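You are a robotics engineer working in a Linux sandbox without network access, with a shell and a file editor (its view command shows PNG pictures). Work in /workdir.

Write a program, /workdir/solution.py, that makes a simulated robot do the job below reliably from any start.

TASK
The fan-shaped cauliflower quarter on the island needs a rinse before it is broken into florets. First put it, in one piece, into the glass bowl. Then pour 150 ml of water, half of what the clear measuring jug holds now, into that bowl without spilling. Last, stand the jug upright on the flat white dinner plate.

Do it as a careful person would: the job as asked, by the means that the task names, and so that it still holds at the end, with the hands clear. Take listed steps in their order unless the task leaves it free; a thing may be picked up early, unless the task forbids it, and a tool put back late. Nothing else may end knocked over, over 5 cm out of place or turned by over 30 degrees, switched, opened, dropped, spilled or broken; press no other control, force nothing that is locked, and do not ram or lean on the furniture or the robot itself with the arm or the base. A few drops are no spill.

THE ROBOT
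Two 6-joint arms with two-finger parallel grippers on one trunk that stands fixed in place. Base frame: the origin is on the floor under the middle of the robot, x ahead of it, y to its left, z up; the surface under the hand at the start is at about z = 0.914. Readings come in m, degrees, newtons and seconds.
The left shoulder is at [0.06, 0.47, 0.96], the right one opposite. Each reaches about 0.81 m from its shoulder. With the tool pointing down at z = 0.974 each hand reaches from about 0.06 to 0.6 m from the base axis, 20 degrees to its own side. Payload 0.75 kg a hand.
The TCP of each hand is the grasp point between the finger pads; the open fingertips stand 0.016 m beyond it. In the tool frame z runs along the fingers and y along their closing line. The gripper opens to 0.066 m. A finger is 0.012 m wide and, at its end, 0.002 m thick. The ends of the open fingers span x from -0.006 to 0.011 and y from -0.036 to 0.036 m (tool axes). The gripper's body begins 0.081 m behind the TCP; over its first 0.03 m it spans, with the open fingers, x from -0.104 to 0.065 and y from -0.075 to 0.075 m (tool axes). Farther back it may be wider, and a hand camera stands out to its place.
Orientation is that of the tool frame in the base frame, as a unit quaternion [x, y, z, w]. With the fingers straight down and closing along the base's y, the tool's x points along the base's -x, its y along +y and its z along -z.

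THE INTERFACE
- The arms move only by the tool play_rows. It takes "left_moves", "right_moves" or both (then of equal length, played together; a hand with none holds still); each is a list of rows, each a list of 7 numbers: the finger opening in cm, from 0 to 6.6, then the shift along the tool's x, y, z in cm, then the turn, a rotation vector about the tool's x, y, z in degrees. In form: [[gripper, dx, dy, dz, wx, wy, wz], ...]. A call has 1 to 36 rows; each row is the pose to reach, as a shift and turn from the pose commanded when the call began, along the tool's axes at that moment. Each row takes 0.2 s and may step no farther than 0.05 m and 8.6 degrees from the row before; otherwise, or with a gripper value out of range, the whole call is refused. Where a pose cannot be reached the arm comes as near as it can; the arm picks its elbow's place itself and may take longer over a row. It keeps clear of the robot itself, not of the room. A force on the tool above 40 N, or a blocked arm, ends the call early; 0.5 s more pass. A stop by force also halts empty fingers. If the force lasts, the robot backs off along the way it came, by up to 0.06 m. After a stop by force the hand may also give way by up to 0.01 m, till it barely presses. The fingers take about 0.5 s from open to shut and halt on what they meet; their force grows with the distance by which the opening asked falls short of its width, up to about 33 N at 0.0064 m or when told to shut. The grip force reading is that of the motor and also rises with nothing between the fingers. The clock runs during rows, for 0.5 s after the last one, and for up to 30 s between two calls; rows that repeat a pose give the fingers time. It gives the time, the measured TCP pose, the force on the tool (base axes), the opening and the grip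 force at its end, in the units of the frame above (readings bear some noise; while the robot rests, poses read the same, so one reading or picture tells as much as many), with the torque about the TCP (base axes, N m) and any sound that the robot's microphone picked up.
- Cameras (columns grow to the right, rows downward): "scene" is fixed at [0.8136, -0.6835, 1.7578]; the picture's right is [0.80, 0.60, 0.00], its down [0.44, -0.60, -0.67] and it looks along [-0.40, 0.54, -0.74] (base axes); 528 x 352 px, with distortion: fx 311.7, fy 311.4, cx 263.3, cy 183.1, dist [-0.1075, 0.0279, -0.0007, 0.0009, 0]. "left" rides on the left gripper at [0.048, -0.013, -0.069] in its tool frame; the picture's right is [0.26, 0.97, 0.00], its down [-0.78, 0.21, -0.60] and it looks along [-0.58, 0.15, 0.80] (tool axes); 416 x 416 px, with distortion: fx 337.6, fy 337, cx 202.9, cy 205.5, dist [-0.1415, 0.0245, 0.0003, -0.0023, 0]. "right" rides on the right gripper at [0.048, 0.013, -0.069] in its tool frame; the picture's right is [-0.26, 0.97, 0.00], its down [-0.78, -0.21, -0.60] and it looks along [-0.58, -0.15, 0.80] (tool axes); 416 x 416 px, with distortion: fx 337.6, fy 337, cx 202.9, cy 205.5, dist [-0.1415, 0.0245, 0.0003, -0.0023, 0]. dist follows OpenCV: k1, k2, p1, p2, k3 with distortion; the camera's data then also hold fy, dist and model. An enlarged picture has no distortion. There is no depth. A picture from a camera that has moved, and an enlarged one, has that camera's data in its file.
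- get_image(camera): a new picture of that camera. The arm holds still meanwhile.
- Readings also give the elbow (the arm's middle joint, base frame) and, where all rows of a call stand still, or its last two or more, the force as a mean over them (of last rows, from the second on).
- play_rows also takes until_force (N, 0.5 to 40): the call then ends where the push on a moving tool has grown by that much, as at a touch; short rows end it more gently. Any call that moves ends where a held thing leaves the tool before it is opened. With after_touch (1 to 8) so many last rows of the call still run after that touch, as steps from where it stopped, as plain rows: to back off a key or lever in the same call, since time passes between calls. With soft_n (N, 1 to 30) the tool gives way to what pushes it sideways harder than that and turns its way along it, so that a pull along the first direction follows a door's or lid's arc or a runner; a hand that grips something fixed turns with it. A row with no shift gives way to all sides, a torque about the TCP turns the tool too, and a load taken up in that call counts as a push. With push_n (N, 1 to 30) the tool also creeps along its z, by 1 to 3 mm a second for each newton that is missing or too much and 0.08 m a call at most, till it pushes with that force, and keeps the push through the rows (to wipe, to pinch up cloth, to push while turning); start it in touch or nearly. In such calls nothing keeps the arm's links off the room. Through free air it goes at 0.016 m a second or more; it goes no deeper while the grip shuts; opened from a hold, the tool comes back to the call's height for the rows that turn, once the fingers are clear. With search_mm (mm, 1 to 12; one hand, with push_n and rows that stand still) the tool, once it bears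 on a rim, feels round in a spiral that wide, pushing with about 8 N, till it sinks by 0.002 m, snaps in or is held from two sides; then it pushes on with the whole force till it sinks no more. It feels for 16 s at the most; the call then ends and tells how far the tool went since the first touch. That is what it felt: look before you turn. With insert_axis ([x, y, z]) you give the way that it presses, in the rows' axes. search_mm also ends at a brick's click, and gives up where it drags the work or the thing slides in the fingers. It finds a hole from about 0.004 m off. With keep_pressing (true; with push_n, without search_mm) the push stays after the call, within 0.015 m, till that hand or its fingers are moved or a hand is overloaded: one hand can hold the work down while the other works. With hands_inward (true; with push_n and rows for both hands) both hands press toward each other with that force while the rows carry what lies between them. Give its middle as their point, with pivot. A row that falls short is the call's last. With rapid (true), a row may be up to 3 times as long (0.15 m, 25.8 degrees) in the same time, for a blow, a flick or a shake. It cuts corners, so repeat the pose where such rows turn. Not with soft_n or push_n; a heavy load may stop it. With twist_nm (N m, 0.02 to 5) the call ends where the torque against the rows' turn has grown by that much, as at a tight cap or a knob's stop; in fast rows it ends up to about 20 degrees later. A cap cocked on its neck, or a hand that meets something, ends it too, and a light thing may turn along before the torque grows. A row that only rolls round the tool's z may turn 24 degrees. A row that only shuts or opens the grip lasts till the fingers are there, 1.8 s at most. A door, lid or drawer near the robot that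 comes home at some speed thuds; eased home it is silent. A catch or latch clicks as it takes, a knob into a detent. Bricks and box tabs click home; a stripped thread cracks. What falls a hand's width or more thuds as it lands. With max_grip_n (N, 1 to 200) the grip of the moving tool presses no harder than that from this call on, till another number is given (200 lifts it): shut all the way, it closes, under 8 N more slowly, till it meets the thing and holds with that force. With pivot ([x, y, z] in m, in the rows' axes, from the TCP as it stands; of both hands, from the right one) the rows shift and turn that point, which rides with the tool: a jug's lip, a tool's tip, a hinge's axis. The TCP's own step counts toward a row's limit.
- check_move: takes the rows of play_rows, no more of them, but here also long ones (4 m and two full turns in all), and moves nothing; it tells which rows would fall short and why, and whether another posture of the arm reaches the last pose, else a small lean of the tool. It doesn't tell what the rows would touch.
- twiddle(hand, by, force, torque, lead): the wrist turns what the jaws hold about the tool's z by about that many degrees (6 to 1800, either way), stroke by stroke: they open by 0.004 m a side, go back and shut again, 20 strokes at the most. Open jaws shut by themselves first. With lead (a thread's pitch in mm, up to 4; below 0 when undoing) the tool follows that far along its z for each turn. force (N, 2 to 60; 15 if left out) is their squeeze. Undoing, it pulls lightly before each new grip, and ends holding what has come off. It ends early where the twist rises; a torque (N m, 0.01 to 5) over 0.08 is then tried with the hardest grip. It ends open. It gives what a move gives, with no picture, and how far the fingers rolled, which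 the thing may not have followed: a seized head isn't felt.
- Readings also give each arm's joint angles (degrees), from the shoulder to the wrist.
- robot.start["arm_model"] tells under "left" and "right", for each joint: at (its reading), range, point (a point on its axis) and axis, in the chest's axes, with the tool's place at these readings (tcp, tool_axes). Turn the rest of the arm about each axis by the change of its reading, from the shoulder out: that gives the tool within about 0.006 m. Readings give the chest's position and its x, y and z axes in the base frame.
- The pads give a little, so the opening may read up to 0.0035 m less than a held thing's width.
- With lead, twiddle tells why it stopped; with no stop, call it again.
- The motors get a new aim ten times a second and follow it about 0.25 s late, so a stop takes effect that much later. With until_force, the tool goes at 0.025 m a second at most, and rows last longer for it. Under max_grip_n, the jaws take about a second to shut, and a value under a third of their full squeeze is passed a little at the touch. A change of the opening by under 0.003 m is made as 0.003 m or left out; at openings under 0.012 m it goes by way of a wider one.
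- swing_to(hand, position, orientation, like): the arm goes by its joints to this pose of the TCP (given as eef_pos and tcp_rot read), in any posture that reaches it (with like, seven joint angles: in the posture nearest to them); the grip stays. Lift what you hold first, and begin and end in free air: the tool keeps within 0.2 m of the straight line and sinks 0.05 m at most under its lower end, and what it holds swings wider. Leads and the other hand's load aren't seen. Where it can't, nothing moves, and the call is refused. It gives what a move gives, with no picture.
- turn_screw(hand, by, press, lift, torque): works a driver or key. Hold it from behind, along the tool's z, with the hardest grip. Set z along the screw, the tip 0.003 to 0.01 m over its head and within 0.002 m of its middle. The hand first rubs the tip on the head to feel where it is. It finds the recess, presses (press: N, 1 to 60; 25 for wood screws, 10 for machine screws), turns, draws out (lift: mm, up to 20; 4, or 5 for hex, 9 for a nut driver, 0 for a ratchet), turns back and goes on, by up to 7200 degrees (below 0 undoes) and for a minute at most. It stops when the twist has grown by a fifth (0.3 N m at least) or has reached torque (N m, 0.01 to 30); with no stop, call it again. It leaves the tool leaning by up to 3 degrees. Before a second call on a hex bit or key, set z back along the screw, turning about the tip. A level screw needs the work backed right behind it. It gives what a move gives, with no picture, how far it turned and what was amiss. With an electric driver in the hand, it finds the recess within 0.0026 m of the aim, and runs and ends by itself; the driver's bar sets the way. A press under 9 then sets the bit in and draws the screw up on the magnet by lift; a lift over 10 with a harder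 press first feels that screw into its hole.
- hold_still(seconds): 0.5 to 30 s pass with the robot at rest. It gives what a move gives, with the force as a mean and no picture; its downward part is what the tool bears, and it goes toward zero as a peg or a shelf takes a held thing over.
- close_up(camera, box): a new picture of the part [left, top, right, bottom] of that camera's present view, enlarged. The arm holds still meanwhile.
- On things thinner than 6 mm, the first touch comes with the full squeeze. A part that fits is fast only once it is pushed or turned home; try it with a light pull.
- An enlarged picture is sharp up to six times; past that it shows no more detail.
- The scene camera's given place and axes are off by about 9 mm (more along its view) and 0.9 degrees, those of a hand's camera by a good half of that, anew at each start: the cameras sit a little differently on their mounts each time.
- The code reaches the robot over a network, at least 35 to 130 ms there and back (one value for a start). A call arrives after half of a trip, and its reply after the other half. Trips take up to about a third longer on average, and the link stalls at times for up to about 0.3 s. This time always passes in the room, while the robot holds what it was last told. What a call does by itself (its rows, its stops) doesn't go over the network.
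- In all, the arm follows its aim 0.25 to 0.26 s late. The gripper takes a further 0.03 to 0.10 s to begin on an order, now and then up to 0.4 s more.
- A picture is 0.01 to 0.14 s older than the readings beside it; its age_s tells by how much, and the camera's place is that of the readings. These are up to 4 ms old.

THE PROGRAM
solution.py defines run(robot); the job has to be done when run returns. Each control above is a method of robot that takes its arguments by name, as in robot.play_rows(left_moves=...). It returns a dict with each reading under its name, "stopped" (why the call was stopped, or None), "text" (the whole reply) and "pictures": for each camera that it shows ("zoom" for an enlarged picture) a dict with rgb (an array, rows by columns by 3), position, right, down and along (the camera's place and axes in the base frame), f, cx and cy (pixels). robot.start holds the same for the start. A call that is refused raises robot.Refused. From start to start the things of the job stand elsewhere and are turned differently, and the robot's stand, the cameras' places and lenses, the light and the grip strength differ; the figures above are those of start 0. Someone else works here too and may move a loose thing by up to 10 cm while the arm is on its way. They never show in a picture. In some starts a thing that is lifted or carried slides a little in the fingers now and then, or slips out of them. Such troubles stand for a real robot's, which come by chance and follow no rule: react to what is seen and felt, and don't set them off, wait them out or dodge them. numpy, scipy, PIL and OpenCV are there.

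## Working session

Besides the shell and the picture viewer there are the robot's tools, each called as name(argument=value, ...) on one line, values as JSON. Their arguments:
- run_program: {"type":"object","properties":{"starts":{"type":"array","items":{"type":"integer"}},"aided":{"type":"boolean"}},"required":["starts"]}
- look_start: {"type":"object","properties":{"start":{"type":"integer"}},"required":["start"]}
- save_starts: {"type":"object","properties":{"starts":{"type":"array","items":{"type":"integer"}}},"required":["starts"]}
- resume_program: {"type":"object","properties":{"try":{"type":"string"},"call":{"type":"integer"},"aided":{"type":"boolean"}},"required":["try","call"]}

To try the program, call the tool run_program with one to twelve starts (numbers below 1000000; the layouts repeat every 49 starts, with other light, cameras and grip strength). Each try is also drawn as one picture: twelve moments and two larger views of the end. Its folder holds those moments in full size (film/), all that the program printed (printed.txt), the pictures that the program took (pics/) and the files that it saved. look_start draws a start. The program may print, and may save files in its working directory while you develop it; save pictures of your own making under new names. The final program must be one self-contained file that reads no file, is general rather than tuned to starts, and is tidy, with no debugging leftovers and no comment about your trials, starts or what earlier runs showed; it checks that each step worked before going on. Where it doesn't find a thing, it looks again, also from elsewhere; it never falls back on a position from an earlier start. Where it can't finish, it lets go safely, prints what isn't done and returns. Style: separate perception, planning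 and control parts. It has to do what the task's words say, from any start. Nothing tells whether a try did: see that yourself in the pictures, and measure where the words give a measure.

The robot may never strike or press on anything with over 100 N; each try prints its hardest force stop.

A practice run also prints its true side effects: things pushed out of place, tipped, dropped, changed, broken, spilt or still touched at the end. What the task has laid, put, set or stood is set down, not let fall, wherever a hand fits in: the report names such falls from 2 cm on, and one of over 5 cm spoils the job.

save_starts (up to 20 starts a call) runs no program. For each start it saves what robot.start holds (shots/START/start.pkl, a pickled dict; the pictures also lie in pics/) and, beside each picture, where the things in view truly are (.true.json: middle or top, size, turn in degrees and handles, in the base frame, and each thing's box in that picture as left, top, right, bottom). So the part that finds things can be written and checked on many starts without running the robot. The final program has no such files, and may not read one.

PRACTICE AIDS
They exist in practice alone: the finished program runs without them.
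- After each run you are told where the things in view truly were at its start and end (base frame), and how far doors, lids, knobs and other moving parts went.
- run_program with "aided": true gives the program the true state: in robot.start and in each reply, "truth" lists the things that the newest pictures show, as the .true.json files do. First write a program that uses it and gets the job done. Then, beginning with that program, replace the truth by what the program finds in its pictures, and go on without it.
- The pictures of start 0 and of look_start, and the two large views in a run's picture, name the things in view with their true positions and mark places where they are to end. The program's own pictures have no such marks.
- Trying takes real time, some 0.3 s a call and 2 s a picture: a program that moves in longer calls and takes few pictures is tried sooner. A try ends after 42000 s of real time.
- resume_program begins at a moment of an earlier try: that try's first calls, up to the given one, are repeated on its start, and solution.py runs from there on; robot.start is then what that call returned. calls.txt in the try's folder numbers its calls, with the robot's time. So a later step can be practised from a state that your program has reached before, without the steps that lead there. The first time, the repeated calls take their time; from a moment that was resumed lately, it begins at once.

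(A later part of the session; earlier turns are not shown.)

```bash
cd /workdir; cat src/h_control.py src/i_workspace.py
```

```text
# ----------------------------------------------------------------------------
# Control: the hands
# ----------------------------------------------------------------------------


class Setback(Exception):
    """A step did not work out; it may be tried again."""


class Halt(Setback):
    """The robot ended a move early."""


class Link:
    """The robot's controls and its newest readings."""

    def __init__(self, robot):
        self.robot, self.readings = robot, dict(robot.start)

    def call(self, control, **arguments):
        try:
            reply = getattr(self.robot, control)(**arguments)
        except self.robot.Refused as refusal:
            raise Setback(f"{control} was refused: {refusal}") from refusal
        self.readings.update(reply)
        return reply


class Hand:
    """One arm. Its joints are soft and stick, so each is aimed past its goal by as much as it was seen to trail."""

    WIDE = 0.066
    # Degrees by which each joint trails as its angle falls and as it rises, with the wrist half a metre out.
    TRAIL = np.array([(-0.2, -2.2, -0.85, -0.4, -0.35, -0.3), (0.2, 0.0, 0.05, 0.3, 0.15, 0.3)])
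    LIFTING = np.array([False, True, True, False, False, False])
    JUG_TRAIL = np.array([(0, -2.0, -0.5, 0, 0, 0), (0, -1.0, -0.35, 0, 0, 0)])

    def __init__(self, link, side):
        self.link, self.side, self.arm = link, side, Arm(side, link.readings)
        self.opening = self.WIDE
        self.home, self.home_posture = self.pose, self.joints
        self.goal = self.aim = self.pose
        self.trail, self.rising = self.TRAIL, np.zeros(6, bool)
        self.track, self.unloaded = [], None

    def reading(self, name):
        return self.link.readings[f"{self.side}_{name}"]

    @property
    def pose(self):
        return pose(Rotation.from_quat(self.reading("tcp_rot")).as_matrix(), self.reading("eef_pos"))

    @property
    def joints(self):
        return np.delete(self.reading("joint angles"), 2)

    @property
    def width(self):
        return self.reading("gripper_width")

    @property
    def loaded(self):
        return self.unloaded is not None

    @property
    def parked(self):
        return gap(self.goal, self.home)[0] < 0.02

    def balls(self):
        return self.arm.balls([self.pose])[0]

    def check(self, reply):
        if reply["stopped"]:
            self.goal = self.aim = self.pose
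            raise Halt(reply["stopped"])

    def play(self, aims, **options):
        for first in range(0, len(aims), 36):
            batch = aims[first:first + 36]
            steps = [inverse(self.aim) @ T for T in batch]
            rows = [[100 * self.opening, *(100 * T[:3, 3]).tolist(), *rotvec(T).tolist()] for T in steps]
            reply = self.link.call("play_rows", **{f"{self.side}_moves": rows}, **options)
            self.aim = batch[-1]
            self.check(reply)

    def leverage(self, T):
        """How much more each joint trails at this pose: the shoulder's share grows with the reach."""
        wrist = backed(T, Arm.HAND)[:3, 3]
        return np.array([1, max(level_distance(wrist, self.arm.shoulder), 0.2) / 0.5, 1, 1, 1, 1])

    def aims(self, path, careful):
        """What to command so that the tool passes through the path.

        When a stretched arm lifts one of shoulder and elbow and lowers the other, their friction reads
        as a great force on the tool. There they move in turn.
        """
        passed, *way = self.arm.way([self.pose] + path, self.joints)
        aims = []
        for T, joints, spare in zip(path, way, self.arm.solve(path)[2]):
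            moves, lifted = np.abs(joints - passed) > 0.06, np.minimum(joints, passed)
            self.rising, passed = np.where(moves, joints > passed, self.rising), np.where(moves, joints, passed)
            stages = [(joints, self.rising)]
            if self.rising[1] != self.rising[2] and spare < 0.5 * careful:
                stages = [(np.where(self.LIFTING, stage, joints), np.where(self.LIFTING, lowering, self.rising))
                          for stage, lowering in ((lifted, False), (lifted, False), (joints, True), (joints, True))]
            for stage, self.rising in stages:
                aims.append(stage + np.choose(self.rising, self.trail) * self.leverage(T))
        return through([self.aim] + self.arm.tool_poses(aims), 0.048, 8.4)[1:]

    def paced(self, path, careful):
        """The path in shorter steps where the arm is stretched."""
        steps = np.interp(self.arm.solve(path)[2] / careful, (0.55, 0.8, 1), (0.003, 0.007, 0.03))
        return [T for A, B, step in zip([self.goal] + path, path, steps) for T in between(A, B, step, 8.0)]

    def follow(self, poses, step=0.03, turn=6.0, rest=1):
        """Move through the poses, by step metres and turn degrees a row, and stay for rest rows.

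        Where a stretched arm is halted by its own friction, it goes on with more care.
        """
        path = through([self.goal] + poses, step, turn)[1:]
        if self.loaded and self.arm.play(self.arm.way([self.pose] + path, self.joints)[1:]) < 0:
            raise Setback(f"the {self.side} wrist cannot turn that far")
        for halts in range(4):
            careful = Arm.EASY_SPARE * (2.0 if halts else 1.0 if self.loaded else 0.5)
            path = self.paced(path, careful)
            aims, self.goal = self.aims(path, careful), poses[-1]
            try:
                self.play(aims + aims[-1:] * rest)
                return self.track.extend(path)
            except Halt as halt:
                passed = int(np.argmin([np.dot(gap(T, self.pose), (1, 0.002)) for T in path]))
                self.track.extend(path[:passed])
                path = path[passed:]
                if halts == 3 or "force" not in str(halt) or self.arm.solve([self.pose])[2][0] > Arm.EASY_SPARE:
                    raise

    def load(self, trail):
        """Begin to carry something under which the joints trail by this much more."""
        self.track, self.unloaded, self.trail = [self.goal], self.trail, self.trail + trail

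    def unload(self):
        if self.loaded:
            self.trail, self.unloaded = self.unloaded, None

    def learn(self):
        """Note how far the joints stayed behind in the last move, which has to have ended in free air."""
        reached, wanted = self.arm.way([self.pose, self.goal], self.joints)
        behind = wanted - reached
        behind[[3, 5]] -= (behind[[3, 5]] - behind[[3, 5]].mean()) * max(0, 1 - abs(wanted[4]) / 20)
        seen = np.clip(np.choose(self.rising, self.trail) + behind / self.leverage(self.goal), -7, 7)
        self.trail = np.array([np.where(self.rising, np.minimum(self.trail[0], seen), seen),
                               np.where(self.rising, seen, np.maximum(self.trail[1], seen))])

    def trim(self, rounds=3, tolerance=0.0015):
        """After a move in free air, correct the aim until the tool is at its goal."""
        for _ in range(rounds):
            distance, angle = gap(self.pose, self.goal)
            if distance > 0.05 or angle > 12:
                raise Setback(f"the {self.side} hand did not get to its goal")
            self.learn()
            if distance < tolerance and angle < 600 * tolerance:
                return
            self.follow([self.goal])

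    def reach(self, T, step=0.015, tolerance=0.0015):
        self.follow([T], step, 5)
        self.trim(tolerance=tolerance)

    def swing(self, T, posture):
        reply = self.link.call("swing_to", hand=self.side, position=T[:3, 3].tolist(),
                               orientation=Rotation.from_matrix(T[:3, :3]).as_quat().tolist(),
                               like=np.insert(posture, 2, 0).tolist())
        self.goal = self.aim = T
        self.check(reply)

    def fingers(self, opening, rows=4, **options):
        self.opening = opening
        self.play([self.aim] * rows, **options)

    def shut(self, force, rows=8):
        self.fingers(0.0, rows, max_grip_n=force)


# ----------------------------------------------------------------------------
# Control: looking around and moving among the things
# ----------------------------------------------------------------------------


Sighting = collections.namedtuple("Sighting", "score pose view")


class Workspace:
    """The hands, the cameras, and where the things were last seen."""

    MIDDLE, EXTENT = np.array([0.5, 0.0, TABLE]), (0.3, 0.62)
    SURE, ENOUGH, GLIMPSE = 0.5, 0.33, 0.25

    def __init__(self, robot):
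        self.link = Link(robot)
        self.hands = {side: Hand(self.link, side) for side in ("left", "right")}
        self.cameras = Cameras(self.link, self.hands)
        self.things, self.table = {}, None
        self.level = Jug.level(2 * PORTION)

    @property
    def holder(self):
        return next((hand for hand in self.hands.values() if hand.loaded), None)

    def other(self, hand):
        return self.hands["left" if hand.side == "right" else "right"]

    def travel(self, hand, T, posture):
        """Take an empty hand through free air, moving the other aside if it is in the way."""
        other = self.other(hand)
        legs = free_route(hand.arm, hand.pose, hand.joints, T, posture, self.things, other.balls())
        if legs is None and T is not hand.home and other is not self.holder and not other.parked:
            self.park(other)
            return self.travel(hand, T, posture)
        if legs is None:
            raise Setback(f"the {hand.side} hand has no free way")
        for goal, joints in legs:
            if joints is None:
                hand.follow([goal], rest=0)
            else:
                hand.swing(goal, joints)

    def park(self, hand):
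        if not hand.parked:
            self.travel(hand, hand.home, hand.home_posture)

    def stand_off(self, hand, point, distance, choice=0, like=None):
        """Aim a hand's camera at the point; each further choice looks from another side."""
        options = viewpoints(hand.arm, self.cameras.on_tool[hand.side], point, distance, self.things,
                             self.other(hand).balls(), like)
        for _ in range(choice):
            options = [o for o in options if gap(o[0], options[0][0])[0] > 0.15]
        if not options:
            raise Setback(f"the {hand.side} camera has no clear view")
        self.travel(hand, *options[0])
        hand.follow([options[0][0]], rest=2)

    def outline(self, kind):
        return Jug.filled(self.level) if kind is Jug else kind.outline

    def fit(self, kind, view, guess, reach):
        """The agreement and pose of a resting thing within reach of a guess."""
        if kind is Jug:
            return fit_jug(view, self.outline(Jug), guess, reach)
        if kind is Quarter:
            return fit_quarter(view, guess, reach)
        return fit_around(view, kind.outline, [guess], reach)

    def candidates(self, kind, view):
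        """Likely places of a thing anywhere in a picture, leaving out those that other things take up."""
        guesses, shape = kind.search(self.MIDDLE + X * 0.3 * (kind is Block), self.level)
        found = scan(view, shape, guesses, self.EXTENT, 0.008 if kind is Quarter else 0.005, 12)
        return [T for _, T in found if self.has_room(kind, T)]

    def has_room(self, kind, T):
        return all(level_distance(T[:3, 3], U[:3, 3]) > 0.7 * (kind.SOLID[0] + other.SOLID[0])
                   for other, U in without(self.things, kind).items() if {kind, other} != {Jug, Plate})

    def enlarged(self, camera, kind, T):
        return self.cameras.view(camera, kind.middle(T), kind.SIZE + 0.04)

    def search(self, camera, kind):
        """Fits of a thing at the likely places in a camera's picture."""
        for place in self.candidates(kind, self.cameras.view(camera))[:3]:
            guess = pose(self.things.get(kind, np.eye(4))[:3, :3], place[:3, 3])
            yield self.fit(kind, self.enlarged(camera, kind, guess), guess, 0.035)

    def scene_fits(self, kind):
        if kind in self.things:
            yield self.fit(kind, self.enlarged("scene", kind, self.things[kind]), self.things[kind], 0.035)
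        yield from self.search("scene", kind)

    def all_fits(self, kind):
        """Fits of a thing, from the quickest look to the most thorough."""
        yield from self.scene_fits(kind)
        for hand in self.hands.values():
            if hand is not self.holder:
                side = np.sign(hand.arm.shoulder[1])
                point = self.things[kind][:3, 3] if kind in self.things else self.MIDDLE + Y * side * 0.15
                self.stand_off(hand, point, 0.45)
                yield from self.search(hand.side, kind)
                self.park(hand)
        yield from self.search("scene", kind)

    def note(self, kind, fits, enough):
        """Note a thing's place from the first sure fit or else the best one; False if none is good enough."""
        best = (0.0, None)
        for fit in fits:
            best = max(best, fit, key=lambda f: f[0])
            if best[0] > self.SURE:
                break
        if best[0] >= enough:
            self.things[kind] = kind.resting(best[1])
        return best[0] >= enough

    def recheck(self, kind):
        """Note where a resting thing is now, if the scene camera can tell."""
        self.note(kind, self.scene_fits(kind), self.ENOUGH + 0.1)

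    def locate(self, kind):
        """Find a resting thing anew, and note where it is."""
        if not self.note(kind, self.all_fits(kind), self.ENOUGH):
            raise Setback(f"the {kind.__name__.lower()} is nowhere to be seen")
        return self.things[kind]

    def survey(self):
        for kind in (Bowl, Plate, Quarter, Jug):
            self.locate(kind)
        view = self.cameras.view("scene")
        for guess in self.candidates(Block, view)[:1]:
            self.things[Block] = Block.resting(fit_near(view, Block.outline, guess, 3)[1])
        self.table = table_outline(view, np.array([T[:2, 3] for T in self.things.values()]))

    def shift(self, by):
        """Move all that is known, and what the scene camera will see, so that it agrees with a hand's readings."""
        self.cameras.scene_shift += by
        self.things = {kind: shifted(T, by) for kind, T in self.things.items()}
        self.table = np.float32(self.table + by[:2])

    def register(self, kind, T):
        """Note that a hand sees the thing at T, and make the scene camera agree."""
        known = self.things[kind]
        score, seen = fit_around(self.enlarged("scene", kind, known), self.outline(kind), [known], 0.02)
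        if score > self.ENOUGH + 0.1 and level_distance(T[:3, 3], seen[:3, 3]) < 0.06:
            self.shift((T - seen)[:3, 3] * (1, 1, 0))
        self.things[kind] = kind.resting(T)

    def compare(self, camera, kind, expected, reference):
        """One camera's Sighting of the held thing, placed by what it sees of a resting reference thing."""
        known = self.things[reference]
        if not all(self.cameras.faces(camera, p) for p in (kind.middle(expected), reference.middle(known))):
            return Sighting(0.0, None, None)
        score, base = fit_around(self.enlarged(camera, reference, known), reference.outline, [known], 0.05)
        if score < self.ENOUGH:
            return Sighting(0.0, None, None)
        view = self.enlarged(camera, kind, expected)
        view.pose = pose(place=known[:3, 3]) @ inverse(upright_turn(base)) @ pose(place=-base[:3, 3]) @ view.pose
        view.doubt = (0.0, 0.3)
        held = fit_around(view, kind.outline, [expected], 0.045, rise=0.02, lean=6.0, spin=6.0)
        return Sighting(min(score + 0.1, held[0]), held[1], view)

    def relate(self, kind, expected, reference):
        """A Sighting of the held thing among the resting ones: from the scene camera, or else from the other hand."""
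        self.recheck(reference)
        best, observer = self.compare("scene", kind, expected, reference), self.other(self.holder)
        for choice in range(2):
            if best.score < self.ENOUGH + 0.1:
                with contextlib.suppress(Setback):
                    self.stand_off(observer, kind.middle(expected), 0.42, choice)
                    best = max(best, self.compare(observer.side, kind, expected, reference), key=lambda s: s.score)
        if best.score < self.ENOUGH:
            raise Setback(f"the {kind.__name__.lower()} is not to be seen in the hand")
        return best
```

```bash
cd /workdir; cat src/j_job.py
```

```text
# ----------------------------------------------------------------------------
# Control: the job
# ----------------------------------------------------------------------------


class Job:
    """A part of the task, done in steps; after a setback, what is held goes back and the step begins anew."""

    TRIES = 12

    def __init__(self, space):
        self.space = space
        self.hand = None
        self.setbacks = collections.Counter()

    def complete(self):
        for left in reversed(range(self.TRIES)):
            try:
                if self.done():
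                    return True
                if left:
                    self.step()
            except Setback as setback:
                print(f"Setback: {setback}.")
                if not self.recover():
                    break
        return False

    def recover(self):
        """Bring both hands home, empty; False if what is held could not be put down."""
        hand = self.hand
        if hand is not None:
            self.setbacks[self.method()] += 1
            for _ in range(3):
                if hand.loaded and self.holding():
                    with contextlib.suppress(Setback):
                        way, hand.track = hand.track[::-1], hand.track[:1]
                        hand.follow(way, step=0.012, rest=3)
                        hand.unload()
                    hand.track = way[::-1][:1 + int(np.argmin([gap(T, hand.pose)[0] for T in way[::-1]]))]
            if hand.loaded and self.holding():
                return False
            with contextlib.suppress(Setback):
                self.let_go()
        self.hand = None
        for hand in self.space.hands.values():
            with contextlib.suppress(Setback):
                hand.fingers(Hand.WIDE, 2)
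                self.space.park(hand)
        return True

    def withdraw(self, opening, away):
        """Open the working hand this far, take it to a pose clear of the thing, and bring both hands home."""
        hand = self.hand
        hand.fingers(opening, 5)
        hand.unload()
        hand.follow([away], step=0.01)
        hand.fingers(Hand.WIDE, 2)
        self.hand = None
        for free in (hand, self.space.other(hand)):
            self.space.park(free)


class QuarterJob(Job):
    """Putting the quarter into the bowl in one piece."""

    RELEASE_HEIGHT = 0.009

    def done(self):
        space = self.space
        bowl = space.locate(Bowl)
        centre = bowl[:3, 3] + Z * 0.055
        inside = paleness(space.cameras.view("scene", centre, 0.17), centre, 0.04) > 0.6
        if inside:
            space.things.pop(Quarter, None)
        return inside

    def method(self):
        return self.hand

    def holding(self):
        return self.hand.width > Pinch.WIDTHS[0] - 0.008

    def let_go(self):
        self.withdraw(Hand.WIDE, backed(self.hand.goal, 0.08))

    def step(self):
        Q = self.space.locate(Quarter)
        if Quarter.propped(Q):
            self.move_into_bowl(Q)
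        else:
            self.prop_up(Q)

    def choose_hand(self, Q, method):
        """The hand, its pose on the quarter and its posture that suit the method best."""
        options = []
        for hand, (price, tool) in itertools.product(self.space.hands.values(), method.tools()):
            path = [Q @ tool @ look for look in method.LOOKS] + [Q @ tool]
            cost, posture = tool_cost(hand.arm, path, without(self.space.things, Quarter))
            if method is Pinch and np.isfinite(cost):
                cost += way_into_bowl(hand.arm, posture, Q, tool, self.space.things)[0]
            options.append((cost + price + 0.5 * self.setbacks[hand], hand, tool, posture))
        cost, *choice = min(options, key=lambda option: option[0])
        if not np.isfinite(cost):
            raise Setback("no hand can get at the quarter's narrow end")
        return choice

    def sight(self, Q, tool, look, far):
        """Look at the quarter from near the tool's pose on it, until it shows where it is expected."""
        space, hand = self.space, self.hand
        for _ in range(3):
            if not np.isfinite(hand.arm.strain([Q @ tool @ look, Q @ tool], hand.joints)[0]):
                raise Setback("the quarter is out of reach")
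            hand.reach(Q @ tool @ look, tolerance=0.005)
            view, expected = space.cameras.view(hand.side).halved(), Q
            if far:
                score, Q = fit_around(view, Quarter.outline, spins(Q, (0, -4, 4)), 0.055, lean=1.0, spin=2.0)
            else:
                score, Q = nudge(view, Quarter.outline, Q, tool[:3, 3], 0.014)
            if score < (space.SURE if far else space.GLIMPSE):
                break
            if gap(Q @ tool, expected @ tool)[0] < (0.025 if far else 0.01):
                return Q
        raise Setback("the quarter is not where it was")

    def approach(self, hand, Q, tool, posture, looks):
        """Bring the open hand up to the quarter in stages, with a new look at each; gives the quarter's pose."""
        self.space.travel(hand, Q @ tool @ looks[0], posture)
        self.hand = hand
        Q = self.sight(Q, tool, looks[0], True)
        self.space.register(Quarter, Q)
        for look in looks[1:]:
            Q = self.sight(Q, tool, look, False)
        return Q

    def prop_up(self, Q):
        hand, tool, posture = self.choose_hand(Q, Cradle)
        Q = self.approach(hand, Q, tool, posture, Cradle.LOOKS)
        path, away = Cradle.path(Q)
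        hand.opening = Cradle.OPENING
        hand.reach(backed(path[0], 0.012))
        hand.follow(path, step=0.006, rest=2)
        hand.trim(tolerance=0.004)
        self.space.things[Quarter] = Quarter.resting(Q @ pose(Quarter.PROPPED, Cradle.ROLLS_BY))
        self.withdraw(Cradle.OPENING, away)

    def pinch(self, hand, Q, tool, posture):
        Q = self.approach(hand, Q, tool, posture, Pinch.LOOKS)
        hand.opening = Pinch.OPENING
        hand.follow([backed(Q @ tool, 0.003)], step=0.006, rest=0)
        hand.reach(Q @ tool)
        hand.shut(2.0)
        if not Pinch.WIDTHS[0] < hand.width < Pinch.WIDTHS[1]:
            raise Setback("the fingers did not meet the quarter's narrow end")
        hand.shut(Pinch.FORCE, 5)
        return Q

    def move_into_bowl(self, Q):
        hand, tool, posture = self.choose_hand(Q, Pinch)
        held = inverse(self.pinch(hand, Q, tool, posture)) @ hand.goal
        hand.load(0.0)
        self.bring_over_bowl(held)
        self.lower(held, 0.04)
        self.sight_bowl(held)
        for above in (0.025, self.RELEASE_HEIGHT):
            self.lower(held, above)
        del self.space.things[Quarter]
        self.let_go()

    def bring_over_bowl(self, held):
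        """Carry the quarter to above the bowl, following the bowl if it is moved meanwhile."""
        space, hand = self.space, self.hand
        space.recheck(Bowl)
        for _ in range(3):
            bowl = space.things[Bowl]
            cost, way = way_into_bowl(hand.arm, hand.joints, hand.goal @ inverse(held), held, space.things)
            if not np.isfinite(cost):
                raise Setback("there is no way from the quarter to the bowl")
            hand.follow([way[1] @ held], step=0.004, rest=0)
            hand.follow([way[2] @ held], step=0.008)
            hand.trim(1)
            hand.follow([way[3] @ held], step=0.015, turn=4)
            hand.trim()
            space.recheck(Bowl)
            if gap(bowl, space.things[Bowl])[0] < 0.01:
                return
        raise Setback("the quarter does not come over the bowl")

    def sight_bowl(self, held):
        """Make the readings agree better with the arcs of the rim that the hand sees past the quarter."""
        space, hand = self.space, self.hand
        view, bowl = space.cameras.view(hand.side), space.things[Bowl]
        view.hide_solid(apply(hand.pose @ inverse(held), Quarter.POINTS))
        score, seen = nudge(view.halved(), Bowl.outline, bowl, Z * Bowl.SOLID[2], 0.02)
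        off = (seen - bowl)[:3, 3] * np.interp(score, (0.12, 0.3), (0, 1)) * (0.8, 0.8, 0.5)
        space.things[Bowl] = shifted(bowl, off)

    def lower(self, held, above):
        """Bring the held quarter to this height above its resting place in the bowl."""
        hand = self.hand
        if not self.holding():
            raise Setback("the quarter slipped out")
        Q = hand.goal @ inverse(held)
        hand.reach(in_bowl(Q, self.space.things[Bowl], above) @ held, 0.007)


class JugJob(Job):
    """Pouring the portion into the bowl and standing the jug on the plate.

    For a held jug at J the hand reads J @ held.
    """

    def __init__(self, space):
        super().__init__(space)
        self.grips = list(Grip.every([hand.arm for hand in space.hands.values()]))
        self.dosing = None
        self.poured = False
        self.last_rest = self.grip = self.held = None

    def done(self):
        if not self.poured:
            return False
        jug, plate = (self.space.locate(kind) for kind in (Jug, Plate))
        return level_distance(jug[:3, 3], plate[:3, 3]) < Plate.FLOOR_RADIUS - Jug.FOOT + 0.01

    def method(self):
        return self.grip

    def holding(self):
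        return self.hand.width > 0.003

    def let_go(self):
        self.withdraw(self.grip.opening, self.grip.away(self.hand.goal, 0.075))

    def tools(self, jugs):
        return [J @ self.held for J in jugs]

    def shift(self, by):
        self.space.shift(by * (1, 1, 0))
        self.last_rest = shifted(self.last_rest, by * (1, 1, 0))

    def plan(self, grip=None, now=None, tool=None):
        """The next Carry; if given, in this grip, from this posture and with the tool lying so on the jug."""
        space = self.space
        grips = [Grip(g.arm, tool, g.carries) if g is grip and tool is not None else g for g in self.grips]
        prices = [g.price + 0.7 * self.setbacks[g] for g in self.grips]
        routes = JugRoutes(grips, prices, space.things, space.table, self.last_rest, space.cameras.scene[:3, 3])
        chain = routes.chain(not self.poured, grip and self.grips.index(grip), now)
        if chain is None:
            raise Setback("no way was found to move the jug")
        return chain[0]

    def plan_onward(self):
        self.space.things[Jug] = self.hand.goal @ inverse(self.held)
        return self.plan(self.grip, self.hand.joints, self.held)

    def step(self):
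        space = self.space
        for kind in (Bowl, Plate, Jug):
            self.last_rest = space.locate(kind)
        self.take(self.plan())
        if not self.grip.carries:
            return self.turn(self.plan_onward())
        self.lift()
        for _ in range(3):
            space.recheck(Plate if self.poured else Bowl)
            carry = self.plan_onward()
            if carry.side is None:
                self.carry(carry.path[1:-1])
                return self.set_down(carry.path[-1])
            self.carry(carry.path[1:])
            self.pour(carry.side)
        raise Setback("the arm cannot tilt the jug over the bowl")

    def inspect(self, hand, carry):
        """Look at the jug with the hand that is to take it; gives its pose as that hand has to take it.

        The jug is known to stand upright, so its seeming lean and turn are the error of the wrist's readings.
        """
        space = self.space
        known = space.things[Jug]
        space.stand_off(hand, apply(known, (0.045, 0, 0.08)), 0.27, like=carry.posture)
        view = space.cameras.view(hand.side)
        score, seen = fit_around(view, space.outline(Jug), spins(known, (0, -4, 4)), 0.05, spin=0.7)
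        if score < space.ENOUGH + 0.1:
            raise Setback("the jug is not where it was")
        J, place = turned(seen, rotvec(known @ inverse(seen)), hand.pose[:3, 3]), carry.grip.tool[:3, 3]
        space.register(Jug, J)
        return shifted(seen, apply(J, place) - apply(seen, place))

    def close_in(self, J):
        """Look at the jug at about J from just before the hold; gives the tool's pose in the hold."""
        space, hand, grip = self.space, self.hand, self.grip
        for distance in (0.075, 0.06):
            hand.reach(grip.away(J @ grip.tool, distance), tolerance=0.004)
            view = space.cameras.view(hand.side).halved()
            score, seen = nudge(view, space.outline(Jug), J, grip.tool[:3, 3], 0.025)
            if score > space.ENOUGH + 0.03:
                return seen @ grip.tool
        if grip.carries:
            raise Setback("the jug's handle is not to be seen")
        return J @ grip.tool

    def width_at(self, tool):
        """Shut the fingers with the tool at this pose; gives their opening."""
        hand = self.hand
        hand.fingers(self.grip.opening, 3)
        hand.reach(tool, 0.008)
        hand.shut(200.0 if self.grip.carries else 15.0)
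        return hand.width

    def feel_for_handle(self, tool):
        """Feel where the handle leaves the fingers' pads; gives the pose that holds it in their middle."""
        hand, grip, feeling = self.hand, self.grip, Feeling()
        low = shifted(tool, -Z * Grip.FEELING_DROP)
        hand.reach(grip.away(low, 0.035))
        for _ in range(4):
            probe = feeling.most_telling()
            width = self.width_at(grip.away(low, -probe))
            if not 0.003 < width < 0.014:
                raise Setback("the fingers missed the handle")
            feeling.note(probe, width)
            depth, doubt = feeling.estimate()
            if doubt < 0.003:
                break
        hand.fingers(grip.opening, 3)
        hand.follow([grip.away(low, -depth)], step=0.008, rest=0)
        return grip.away(tool, -depth)

    def take(self, carry):
        space, grip = self.space, carry.grip
        hand = space.hands[grip.arm.side]
        space.park(space.other(hand))
        J = self.inspect(hand, carry)
        self.last_rest = space.things[Jug]
        ready = grip.away(J @ grip.tool, 0.085)
        space.travel(hand, ready, hand.arm.way([ready], self.plan(grip, carry.posture).posture)[0])
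        self.hand, self.grip = hand, grip
        tool = self.close_in(J)
        hand.opening = grip.opening
        if grip.carries:
            tool = self.feel_for_handle(tool)
        else:
            hand.reach(grip.away(tool, 0.035))
        if not (0.0085 if grip.carries else 0.002) < self.width_at(tool) < 0.015:
            raise Setback("the fingers do not hold the jug well")
        self.shift((tool - self.last_rest @ grip.tool)[:3, 3])
        self.held = inverse(self.last_rest) @ tool

    def turn(self, carry):
        self.hand.follow(self.tools(shifted(J, Z * 0.003) for J in carry.path), step=0.008, turn=3, rest=2)
        self.space.things[Jug] = carry.path[-1]
        self.let_go()

    def lift(self):
        self.held = inverse(Grip.DROOP) @ self.held
        self.hand.load(Hand.JUG_TRAIL)
        self.hand.follow(self.tools([shifted(self.last_rest, Z * 0.065)]), step=0.007)
        self.hand.trim()

    def carry(self, path):
        self.hand.follow(self.tools(path[:1]), step=0.012, rest=0)
        self.hand.follow(self.tools(path), step=0.014, turn=4, rest=2)
        self.hand.trim()

    def look(self, reference):
        """A Sighting of the held jug beside the reference thing."""
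        if not self.holding():
            raise Setback("the jug slipped out")
        return self.space.relate(Jug, self.hand.pose @ inverse(self.held), reference)

    def adjust(self, seen, point, sag_limit):
        """Make the readings agree with where this point of the jug is seen, and with its sag if that is beyond the limit.

        The jug's size in the picture and the arm's readings both tell its height, about equally well.
        """
        tool, hold = self.hand.pose, self.held[:3, 3]
        ray = Jug.middle(seen.pose) - seen.view.eye
        J = shifted(seen.pose, 0.6 * ray * (tool[2, 3] - apply(seen.pose, hold)[2]) / ray[2])
        sag = rotvec(self.held @ inverse(tool) @ J)[1]
        if abs(sag) > sag_limit:
            self.held = shifted(turned(self.held, -sag * Y, hold), Z * (tool[2, 3] - apply(J, hold)[2]))
        self.shift(apply(tool @ inverse(self.held), point) - apply(J, point))
        return abs(sag) > sag_limit

    def measure(self):
        """The millilitres in the held jug, and its Sighting, from two looks that agree."""
        space, levels = self.space, []
        for _ in range(5):
            space.link.call("hold_still", seconds=1)
            seen = self.look(Bowl)
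            score, level = water_level(seen.view, seen.pose, 0.009, space.level + (0.005 if self.dosing else 0.015))
            if score > space.SURE:
                levels.append(level)
                if len(levels) > 1 and abs(levels[-1] - levels[-2]) < 0.001:
                    space.level = np.mean(levels[-2:])
                    return Jug.volume(space.level), seen
        raise Setback("the water's level is not to be seen")

    def pour(self, side):
        """Pour in helpings until the portion is out, or until the jug has to be brought to another side."""
        for helping in range(9):
            left, seen = self.measure()
            self.dosing = self.dosing or Dosing(left)
            if self.adjust(seen, Jug.LIP, 8.0 if helping else 0.0):
                self.dosing.start_over()
            tilt = self.dosing.next_tilt(left)
            self.poured = tilt is None
            side = None if self.poured else self.best_side(side, tilt)
            if side is None:
                return self.space.park(self.space.other(self.hand))
            self.tilt(side, tilt)
        raise Setback("the water does not come out")

    def best_side(self, side, tilt):
        """The side, near the given one, from which the jug as it is held pours most easily; None if it does not."""
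        space, grip = self.space, Grip(self.grip.arm, self.held, True)
        here, things = self.hand.goal @ inverse(self.held), without(space.things, Jug)

        def cost(other):
            jugs = pouring(grip.arm, things[Bowl], other, np.linspace(0, tilt + 2, 13))
            way_there = grip.cost(through([here, jugs[0]], 0.01, 3), things, self.hand.joints)[0]
            tilting = grip.cost_to_pour(jugs, things, space.cameras.scene[:3, 3], self.hand.joints)
            return 0.06 * abs(other - side) + 0.1 * way_there + tilting

        best = min(side + np.arange(-15, 16, 5), key=cost)
        return best if np.isfinite(cost(best)) else None

    def tilt(self, side, tilt):
        """Tilt the jug over the bowl, let it run out and right it again."""
        space, hand = self.space, self.hand

        def tools(angles):
            return self.tools(pouring(hand.arm, space.things[Bowl], side, angles))

        hand.follow(tools([0]), step=0.01, turn=3, rest=0)
        upright = len(hand.track)
        hand.follow(tools(np.arange(3, 49, 3)))
        hand.trim()
        if gap(hand.pose, hand.goal)[0] > 0.015:
            raise Setback("the jug does not come over the bowl")
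        hand.follow(tools(np.linspace(48, tilt, 20)), rest=4)
        space.link.call("hold_still", seconds=4)
        hand.follow(tools([*np.arange(tilt, 0, -3), 0]), rest=4)
        del hand.track[upright:]
        hand.trim(1)

    def set_down(self, J):
        space, hand = self.space, self.hand
        hand.reach(shifted(J, Z * 0.05) @ self.held, 0.008)
        if J[2, 3] > TABLE + Plate.FLOOR / 2:
            space.things[Jug] = J
            self.adjust(self.look(Plate), np.zeros(3), 0.0)
            J = standing(space.things[Plate][:3, 3], yaw_of(J), J[2, 3])
            hand.reach(shifted(J, Z * 0.05) @ self.held, 0.008)
        hand.follow(self.tools([J]), step=0.005, rest=0)
        hand.unload()
        hand.follow(self.tools([shifted(J, -Z * 0.004) @ Grip.DROOP]), step=0.004, turn=1, rest=3)
        space.things[Jug] = Jug.resting(J)
        self.let_go()


def run(robot):
    space = Workspace(robot)
    try:
        space.survey()
    except Setback as setback:
        return print(f"Nothing is done: {setback}.")
    if not QuarterJob(space).complete():
        return print("Not done: the quarter is not in the bowl, no water is poured and the jug is not on the plate.")
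    jug = JugJob(space)
    if not jug.complete():
        print("Not done: " + ("" if jug.poured else "the portion is not poured and ") + "the jug is not on the plate.")
```

```bash
cd /workdir; cat src/e_find.py; sed -n 1,216p src/d_shapes.py
```

```text
# ----------------------------------------------------------------------------
# Perception: finding things in a picture
# ----------------------------------------------------------------------------


def camera_mount_error(view, tool):
    """The correction, in the tool frame, that puts the open fingers where their camera sees them."""
    fits = [align(view, finger_outline, lambda x: tool @ pose(place=x + guess), [0.005] * 3, 10)
            for guess in itertools.product((-0.005, 0, 0.005), (-0.003, 0.003), (0,))]
    return inverse(max(fits, key=lambda T: agreement(view, finger_outline, T))) @ tool


def fit_near(view, shape, T, width=8, shift=0.02, rise=0.0, spin=15.0, lean=0.0):
    """The agreement and pose of a thing near T, seen by a camera whose place and tilt are a little off."""
    def placed(x):
        near = turned(shifted(T, x[:3]), x[3:6], T[:3, 3] + x[:3])
        skewed = turned(near, (x[6], x[7], 0), view.eye)
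        return shifted(skewed, (near - skewed)[:3, 3] * (1, 1, 0))

    height, tilt = view.doubt
    fitted = align(view, shape, placed, [shift, shift, np.hypot(height, rise), lean, lean, spin, tilt, tilt], width)
    return agreement(view, shape, fitted), fitted


def fit_around(view, shape, guesses, reach, rise=0.0, **freedom):
    """Like fit_near, for a thing that lies within reach of one of the guesses."""
    distance = np.linalg.norm(guesses[0][:3, 3] - view.eye)
    sway = np.hypot(np.hypot(view.doubt[0], rise), distance * np.radians(view.doubt[1]))
    heights = (0, -1.3 * sway, 1.3 * sway) if sway > 0.03 * distance else (0,)
    step = max(6 / view.scale(guesses[0][:3, 3]), reach / 16)
    found = scan(view, shape, [shifted(T, Z * h) for T in guesses for h in heights], reach, step, 6)
    starts = [T for _, T in found] + guesses[:1]
    return max((fit_near(view, shape, T, 10, rise=rise, **freedom) for T in starts), key=lambda fit: fit[0])


def nudge(view, shape, T, point, reach):
    """The agreement and pose of a thing near the camera, whose turn is known and whose point is within reach."""
    def fit(start):
        U = align(view, shape, lambda x: turned(shifted(start, x[:3]), x[3:], apply(start, point) + x[:3]),
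                  [0.006] * 3 + [1.5] * 3, 4)
        return agreement(view, shape, U), U

    heights = np.arange(-0.6, 0.61, 0.2) * reach
    found = scan(view, shape, [shifted(T, Z * h) for h in heights], reach, 0.002, 12)
    return max((fit(U) for _, U in found + [(0, T)]),
               key=lambda f: f[0] - 0.04 * (np.linalg.norm(apply(f[1], point) - apply(T, point)) / reach) ** 2)


def fit_quarter(view, guess, reach):
    """Like fit_around, for a quarter in either resting pose; it looks alike in both, so the guessed one is favoured."""
    fits = [fit_around(view, Quarter.outline, spins(Quarter.resting(pose(turn, guess[:3, 3])), range(0, 360, 15)),
                       reach, lean=1.0) for turn in (np.eye(3), Quarter.PROPPED)]
    return max(fits, key=lambda fit: fit[0] + 0.08 * (Quarter.propped(fit[1]) == Quarter.propped(guess)))


def fit_jug(view, shape, guess, reach):
    """Like fit_around, for a jug that may be turned any way: its body first, then its handle."""
    fit = fit_around(view, shape, spins(guess, range(0, 360, 30)), reach)
    ways = spins(fit[1], range(0, 360, 2))
    scores = []
    for T in ways:
        sides = Jug.BAR.tube(apply(inverse(T), view.eye), Y, *Jug.BAR_SECTION)
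        scores.append(np.mean(np.min([view.edge_profiles(*side.seen(view, T), LINE, 2).max(axis=1)
                                      for side in sides], axis=0)))
    peaks = np.where(scores >= ndimage.maximum_filter1d(scores, 11, mode="wrap"), scores, 0)
    fits = [fit_near(view, shape, ways[i], 3, spin=3) for i in np.argsort(-peaks)[:3]]
    return max(fits + [fit], key=lambda f: f[0])


def water_level(view, T, low, high):
    """The agreement and height of the water's surface in the jug at T, which stands about upright."""
    level = inverse(upright_turn(T)) @ T

    def surface(height):
        return Jug.shore(height), pose(level[:3, :3], apply(T, Z * height))

    heights = np.arange(low, high, 0.0005)
    best = heights[np.argmax([agreement(view, *surface(h), slack=2) for h in heights])]
    shape, flat = surface(best)
    top = align(view, shape, lambda x: turned(shifted(flat, T[:3, 2] * x[0]), (x[1], x[2], 0), flat[:3, 3]),
                [0.003, 1, 1], 4)
    base = align(view, Jug.bottom, lambda x: shifted(T, T[:3, 2] * x[0]), [0.001], 2)
    return agreement(view, shape, top), float(apply(inverse(base), top[:3, 3])[2])


def table_outline(view, feet):
    """The corners of the table's top: the wood around the feet of the things that stand on it."""
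    cell = 0.01
    axes = [np.arange(low - 0.3, high + 0.3, cell) for low, high in zip(feet.min(axis=0), feet.max(axis=0))]
    grid = np.stack(np.broadcast_arrays(axes[0][:, None], axes[1], TABLE), -1)
    pixels = view.project(grid)
    colour = view.sample(pixels)
    among = np.zeros(grid.shape[:2], np.uint8)
    cv2.fillConvexPoly(among, cv2.convexHull(((feet - grid[0, 0, :2]) / cell)[:, ::-1].astype(np.int32)), 1)
    warmth = colour[..., 0] - colour[..., 2]
    bare = (among > 0) & (warmth > np.median(warmth[among > 0]) - 0.1)
    off = colour - np.median(colour[bare & (colour[..., 1] >= np.median(colour[bare][:, 1]))], axis=0)
    wood = (np.abs(off.mean(axis=2)) < 0.2) & (np.ptp(off, axis=2) < 0.2) & view.shows(pixels)
    labels = ndimage.label(ndimage.binary_opening(wood, iterations=2))[0]
    top = np.isin(labels, labels[among > 0]) & (labels > 0)
    return cv2.convexHull(np.vstack([grid[top][:, :2], feet]).astype(np.float32))


def paleness(view, centre, radius):
    """The share of a level disc that shows cauliflower white instead of wood or glass."""
    points = np.vstack([centre + heading(np.arange(0, 360, 15.0)) * r for r in np.linspace(0.2, 1, 5) * radius])
    pixels = view.project(points)
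    colour = view.sample(pixels[None])[0]
    wood = np.median(view.sample(view.project(centre + heading(np.arange(0, 360, 5.0)) * 0.13)[None])[0], axis=0)
    shown = view.shows(pixels)
    return np.sum(((colour - wood) @ PALE > 0.15) & shown) / max(shown.sum(), 0.5 * len(points))


# ----------------------------------------------------------------------------
# Perception: the shapes of the things
# ----------------------------------------------------------------------------


def finger_outline(_eye):
    """The open fingers as their own camera sees them (tool frame)."""
    corners = np.array([(10.7, 42.9, 0), (8.3, 32.9, 16), (-3, 33.5, 16), (-9.7, 33.5, -25)]) / 1000
    return [Curve.through(corners * (1, side, 1), np.array([0.003, side * 0.037, 0]), DARK, 0.0012)
            for side in (-1, 1)]


def finger_solids(opening):
    """The corners of the two fingers (tool frame)."""
    corners = np.array([(8.3, 0, 16), (-3, 0, 16), (-9.7, 0, -25), (-14, 0, -50), (10.7, 10, 0), (15, 26, -26),
                        (5, 40, -50)]) / 1000
    return [(corners + Y * opening / 2) * (1, side, 1) for side in (-1, 1)]


class Thing:
    """A kind of thing: its outline, the cone that covers it (SOLID) and the ball that shows all of it (SIZE)."""

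    SOLID = SIZE = None

    @classmethod
    def resting(cls, T):
        """The pose on the table that is nearest to T."""
        return standing(T[:3, 3])

    @classmethod
    def middle(cls, T):
        return apply(T, Z * cls.SOLID[2] / 2)

    @classmethod
    def search(cls, place, _level):
        """The poses and the outline with which to look for it in a wide picture."""
        return [standing(place)], cls.outline


class Quarter(Thing):
    """The cauliflower quarter about its centre of mass, lying on its curd.

    Two fan-shaped cut faces and the flat coring cut between them, over a round curd.
    It also rests propped on its broad end, with the floret at its narrow end raised.
    """

    HEIGHT = 0.038
    PROPPED, PROPPED_HEIGHT = rotation((50.1, 18.2, -0.6)), 0.047
    SOLID = (0.06, 0.065, 0.12)
    SIZE = 0.08
    RIMS = [np.array(rim) / 1000 for rim in (
        [(48, -31, 40), (56, -32, 29), (62, -30, 18), (65, -24, 7), (66, -17, -3), (61, -4, -11),
         (57, 6, -15), (51, 16, -16), (45, 20, -12), (44, 26, -17), (41, 32, -20), (29, 46, -16),
         (20, 53, -11), (12, 57, -3), (7, 56, 6), (0, 65, 8), (-9, 73, 12), (-15, 73, 21), (-23, 69, 36)],
        [(-23, 69, 36), (-30, 68, 29), (-36, 65, 22), (-41, 57, 15), (-45, 47, 9), (-44, 38, 8),
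         (-50, 37, 3), (-54, 32, -3), (-57, 21, -9), (-60, 12, -13), (-58, 2, -13), (-55, -3, -11),
         (-57, -10, -14), (-55, -24, -15), (-50, -37, -12), (-43, -48, -7), (-35, -51, 1),
         (-30, -57, 5), (-21, -60, 14), (-13, -59, 22), (-9, -55, 27)],
        [(-9, -55, 27), (0, -53, 29), (10, -47, 32), (20, -45, 34), (29, -41, 36), (41, -39, 38),
         (48, -31, 40)])]
    NORMALS = unit([(0.717, 0.520, 0.464), (-0.714, -0.130, 0.688), (-0.181, -0.093, 0.979)])
    OFFSETS = np.array([0.0370, 0.0323, 0.0335])
    CURD = np.array([
        (15, -29, -35), (-22, 22, -33), (-20, -19, -38), (6, 31, -33), (-29, -36, -31), (16, -48, 2),
        (-36, 14, -32), (-33, -55, -6), (-37, 56, 5), (22, -50, 14), (-40, 20, -28), (25, 32, -29),
        (-4, 60, -6), (-46, -38, -20), (-7, 5, -38), (-48, -13, -23), (28, 41, -22)]) / 1000
    POINTS = np.vstack([CURD] + RIMS)
    RIM_CURVES = [Curve.through(rim, rim.mean(axis=0), PALE) for rim in RIMS]

    @classmethod
    def propped(cls, T):
        return tilt_of(T) > 25

    @classmethod
    def resting(cls, T):
        return pose(T[:3, :3], (*T[:2, 3], TABLE + (cls.PROPPED_HEIGHT if cls.propped(T) else cls.HEIGHT)))

    @classmethod
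    def middle(cls, T):
        return T[:3, 3]

    @classmethod
    def search(cls, place, _level):
        return [T for turn in (np.eye(3), cls.PROPPED)
                for T in spins(cls.resting(pose(turn, place)), range(0, 360, 30))], cls.outline

    @classmethod
    def outline(cls, eye):
        facing = (cls.NORMALS @ eye - cls.OFFSETS) / np.linalg.norm(eye) > 0.1
        curves = list(itertools.compress(cls.RIM_CURVES, facing))
        for fan, rim in zip(facing, cls.RIMS[:2]):
            if fan != facing[2]:
                curves.append(Curve.through(rim[[0, -1]], np.zeros(3), PALE))
        if facing[0] and facing[2]:
            curves.append(Curve.through(cls.RIMS[0][[0, -1]], np.zeros(3), LINE))
        local = apply(inverse(frame(-eye, np.roll(eye, 1) + X, eye)), cls.POINTS)
        hull = cv2.convexHull((local[:, :2] / local[:, 2:]).astype(np.float32), returnPoints=False).ravel()
        on_seen_rim = np.concatenate([np.zeros(len(cls.CURD), bool)]
                                     + [np.full(len(rim), f) for rim, f in zip(cls.RIMS, facing)])
        for pair in zip(hull, np.roll(hull, 1)):
            ends = cls.POINTS[list(pair)]
            if not on_seen_rim[list(pair)].all() and np.linalg.norm(ends[0] - ends[1]) < 0.08:
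                curves.append(Curve.through(ends, np.zeros(3), PALE, 0.005))
        return curves


class Bowl(Thing):
    """The glass bowl about the middle of its foot: a thick rim above a foot ring."""

    RIM, FOOT = Curve.ring(0.0993, 0.091, PALE), Curve.ring(0.0444, 0.0048, PALE, 36)
    INSIDE = ((0.0, 0.04, 0.055, 0.068, 0.081, 0.093), (0.009, 0.009, 0.017, 0.032, 0.058, 0.094))
    SOLID = (0.075, 0.106, 0.1)
    SIZE = 0.11

    @classmethod
    def outline(cls, eye):
        return cls.RIM.tube(eye, Z, 0.0028, 0.006) + cls.FOOT.tube(eye, Z, 0.0005, 0.0068)


class Plate(Thing):
    FLOOR, FLOOR_RADIUS = 0.008, 0.077
    EDGES = [Curve.ring(0.135, 0.024, PALE, 90), Curve.ring(FLOOR_RADIUS, 0.0064, LINE, 24)]
    SOLID = (0.135, 0.135, 0.026)
    SIZE = 0.14

    @classmethod
    def outline(cls, _eye):
        return cls.EDGES


class Block(Thing):
    """The round chopping block, which only has to be kept clear of."""

    EDGES = [Curve.ring(0.202, 0.079, LINE, 120)]
    SOLID = (0.205, 0.205, 0.082)
    SIZE = 0.21

    @classmethod
    def outline(cls, _eye):
        return cls.EDGES


class Jug(Thing):
    """The measuring jug about the middle of its base, with x towards the handle."""

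    FOOT, TOP, HEIGHT = 0.0517, 0.060, 0.1434
    LIP = np.array([-0.0723, 0, HEIGHT])
    HANDLE = 0.0965
    FLOOR, BORE, FLARE = 0.0024, 0.049, 0.042
    SOLID = (0.053, 0.065, 0.145)
    SIZE = 0.1
    RIM = Curve.ring(TOP + 0.0123 * np.exp(-((np.arange(72) * 5 - 180) / 16) ** 2), HEIGHT, LINE)
    BAR = Curve.through([(TOP, 0, 0.1286)]
                        + [(0.0794 + 0.018 * np.sin(a), 0, 0.1104 + 0.018 * np.cos(a))
                           for a in np.radians(np.arange(0, 91, 15))]
                        + [(0.0946, 0, 0.031)], np.zeros(3), LINE, 0.004)
    BAR_SECTION = (0.0094, 0.005)
    BALLS = np.array([(*(heading(a) * r + Z * z), 0.01) for a in range(0, 360, 30)
                      for r, z in ((0.042, 0.01), (0.044, 0.04), (0.046, 0.07), (0.05, 0.134))]
                     + [(0.095, 0, 0.04, 0.01), (0.095, 0, 0.08, 0.01), (-0.062, 0, 0.134, 0.01)])

    @classmethod
    def resting(cls, T):
        return standing(T[:3, 3], yaw_of(T))

    @classmethod
    def search(cls, place, level):
        rim = Curve.ring(cls.TOP, cls.HEIGHT, LINE, 48)
        return [standing(place)], lambda eye: [rim] + cls.walls(eye) + cls.water(eye, level)

    @classmethod
    def bottom(cls, eye):
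        """The near edges of the base and of the floor inside; the far ones are bent by the water."""
        rings = Curve.ring(cls.FOOT, 0.001, LINE), Curve.ring(cls.BORE, cls.FLOOR, LINE)
        return [ring.part(ring.outward @ unit(eye * (1, 1, 0)) > least) for ring, least in zip(rings, (0, 0.35))]

    @classmethod
    def walls(cls, eye):
        slope = (cls.TOP - cls.FOOT) / cls.HEIGHT
        aside = np.degrees(np.arccos(np.clip((cls.FOOT + slope * eye[2]) / np.hypot(*eye[:2]), -1, 1)))
        return cls.bottom(eye) + [Curve.through([heading(bearing(eye) + s * aside) * (cls.FOOT + slope * z) + Z * z
                                                 for z in (0, 0.115)], Z * 0.05, LINE, 0.005) for s in (-1, 1)]

    @classmethod
    def outline(cls, eye):
        return [cls.RIM] + cls.walls(eye) + cls.BAR.tube(eye, Y, *cls.BAR_SECTION)

    @classmethod
    def water(cls, eye, level):
        """The darker band that the water's side shows: its upper edge and its near lower edge."""
        top = Curve.ring(cls.BORE + cls.FLARE * (level - cls.FLOOR), level, DARK)
        near = top.outward @ unit(eye * (1, 1, 0))
        return [top.part(np.abs(near) > 0.35, Z), Curve.ring(cls.BORE, cls.FLOOR, DARK).part(near > 0.35, -Z)]

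    @classmethod
    def shore(cls, level):
        """The outline, about its own middle, of the line where water of this depth meets the near and far wall."""
        ring = Curve.ring(cls.BORE + cls.FLARE * (level - cls.FLOOR), 0, LINE)
        return lambda eye: [ring.part(np.abs(ring.outward @ unit(eye * (1, 1, 0))) > 0.35)]

    @classmethod
    def filled(cls, level):
        return lambda eye: cls.outline(eye) + cls.water(eye, level)

    @classmethod
    def volume(cls, level):
        """The millilitres in the upright jug at this height of the water's surface."""
        depth = level - cls.FLOOR
        return float(np.pi * (cls.BORE + cls.FLARE * depth / 2) ** 2 * depth * 1e6)

    @classmethod
    def level(cls, volume):
        levels = np.linspace(cls.FLOOR, cls.HEIGHT, 50)
        return float(np.interp(volume, [cls.volume(h) for h in levels], levels))
```

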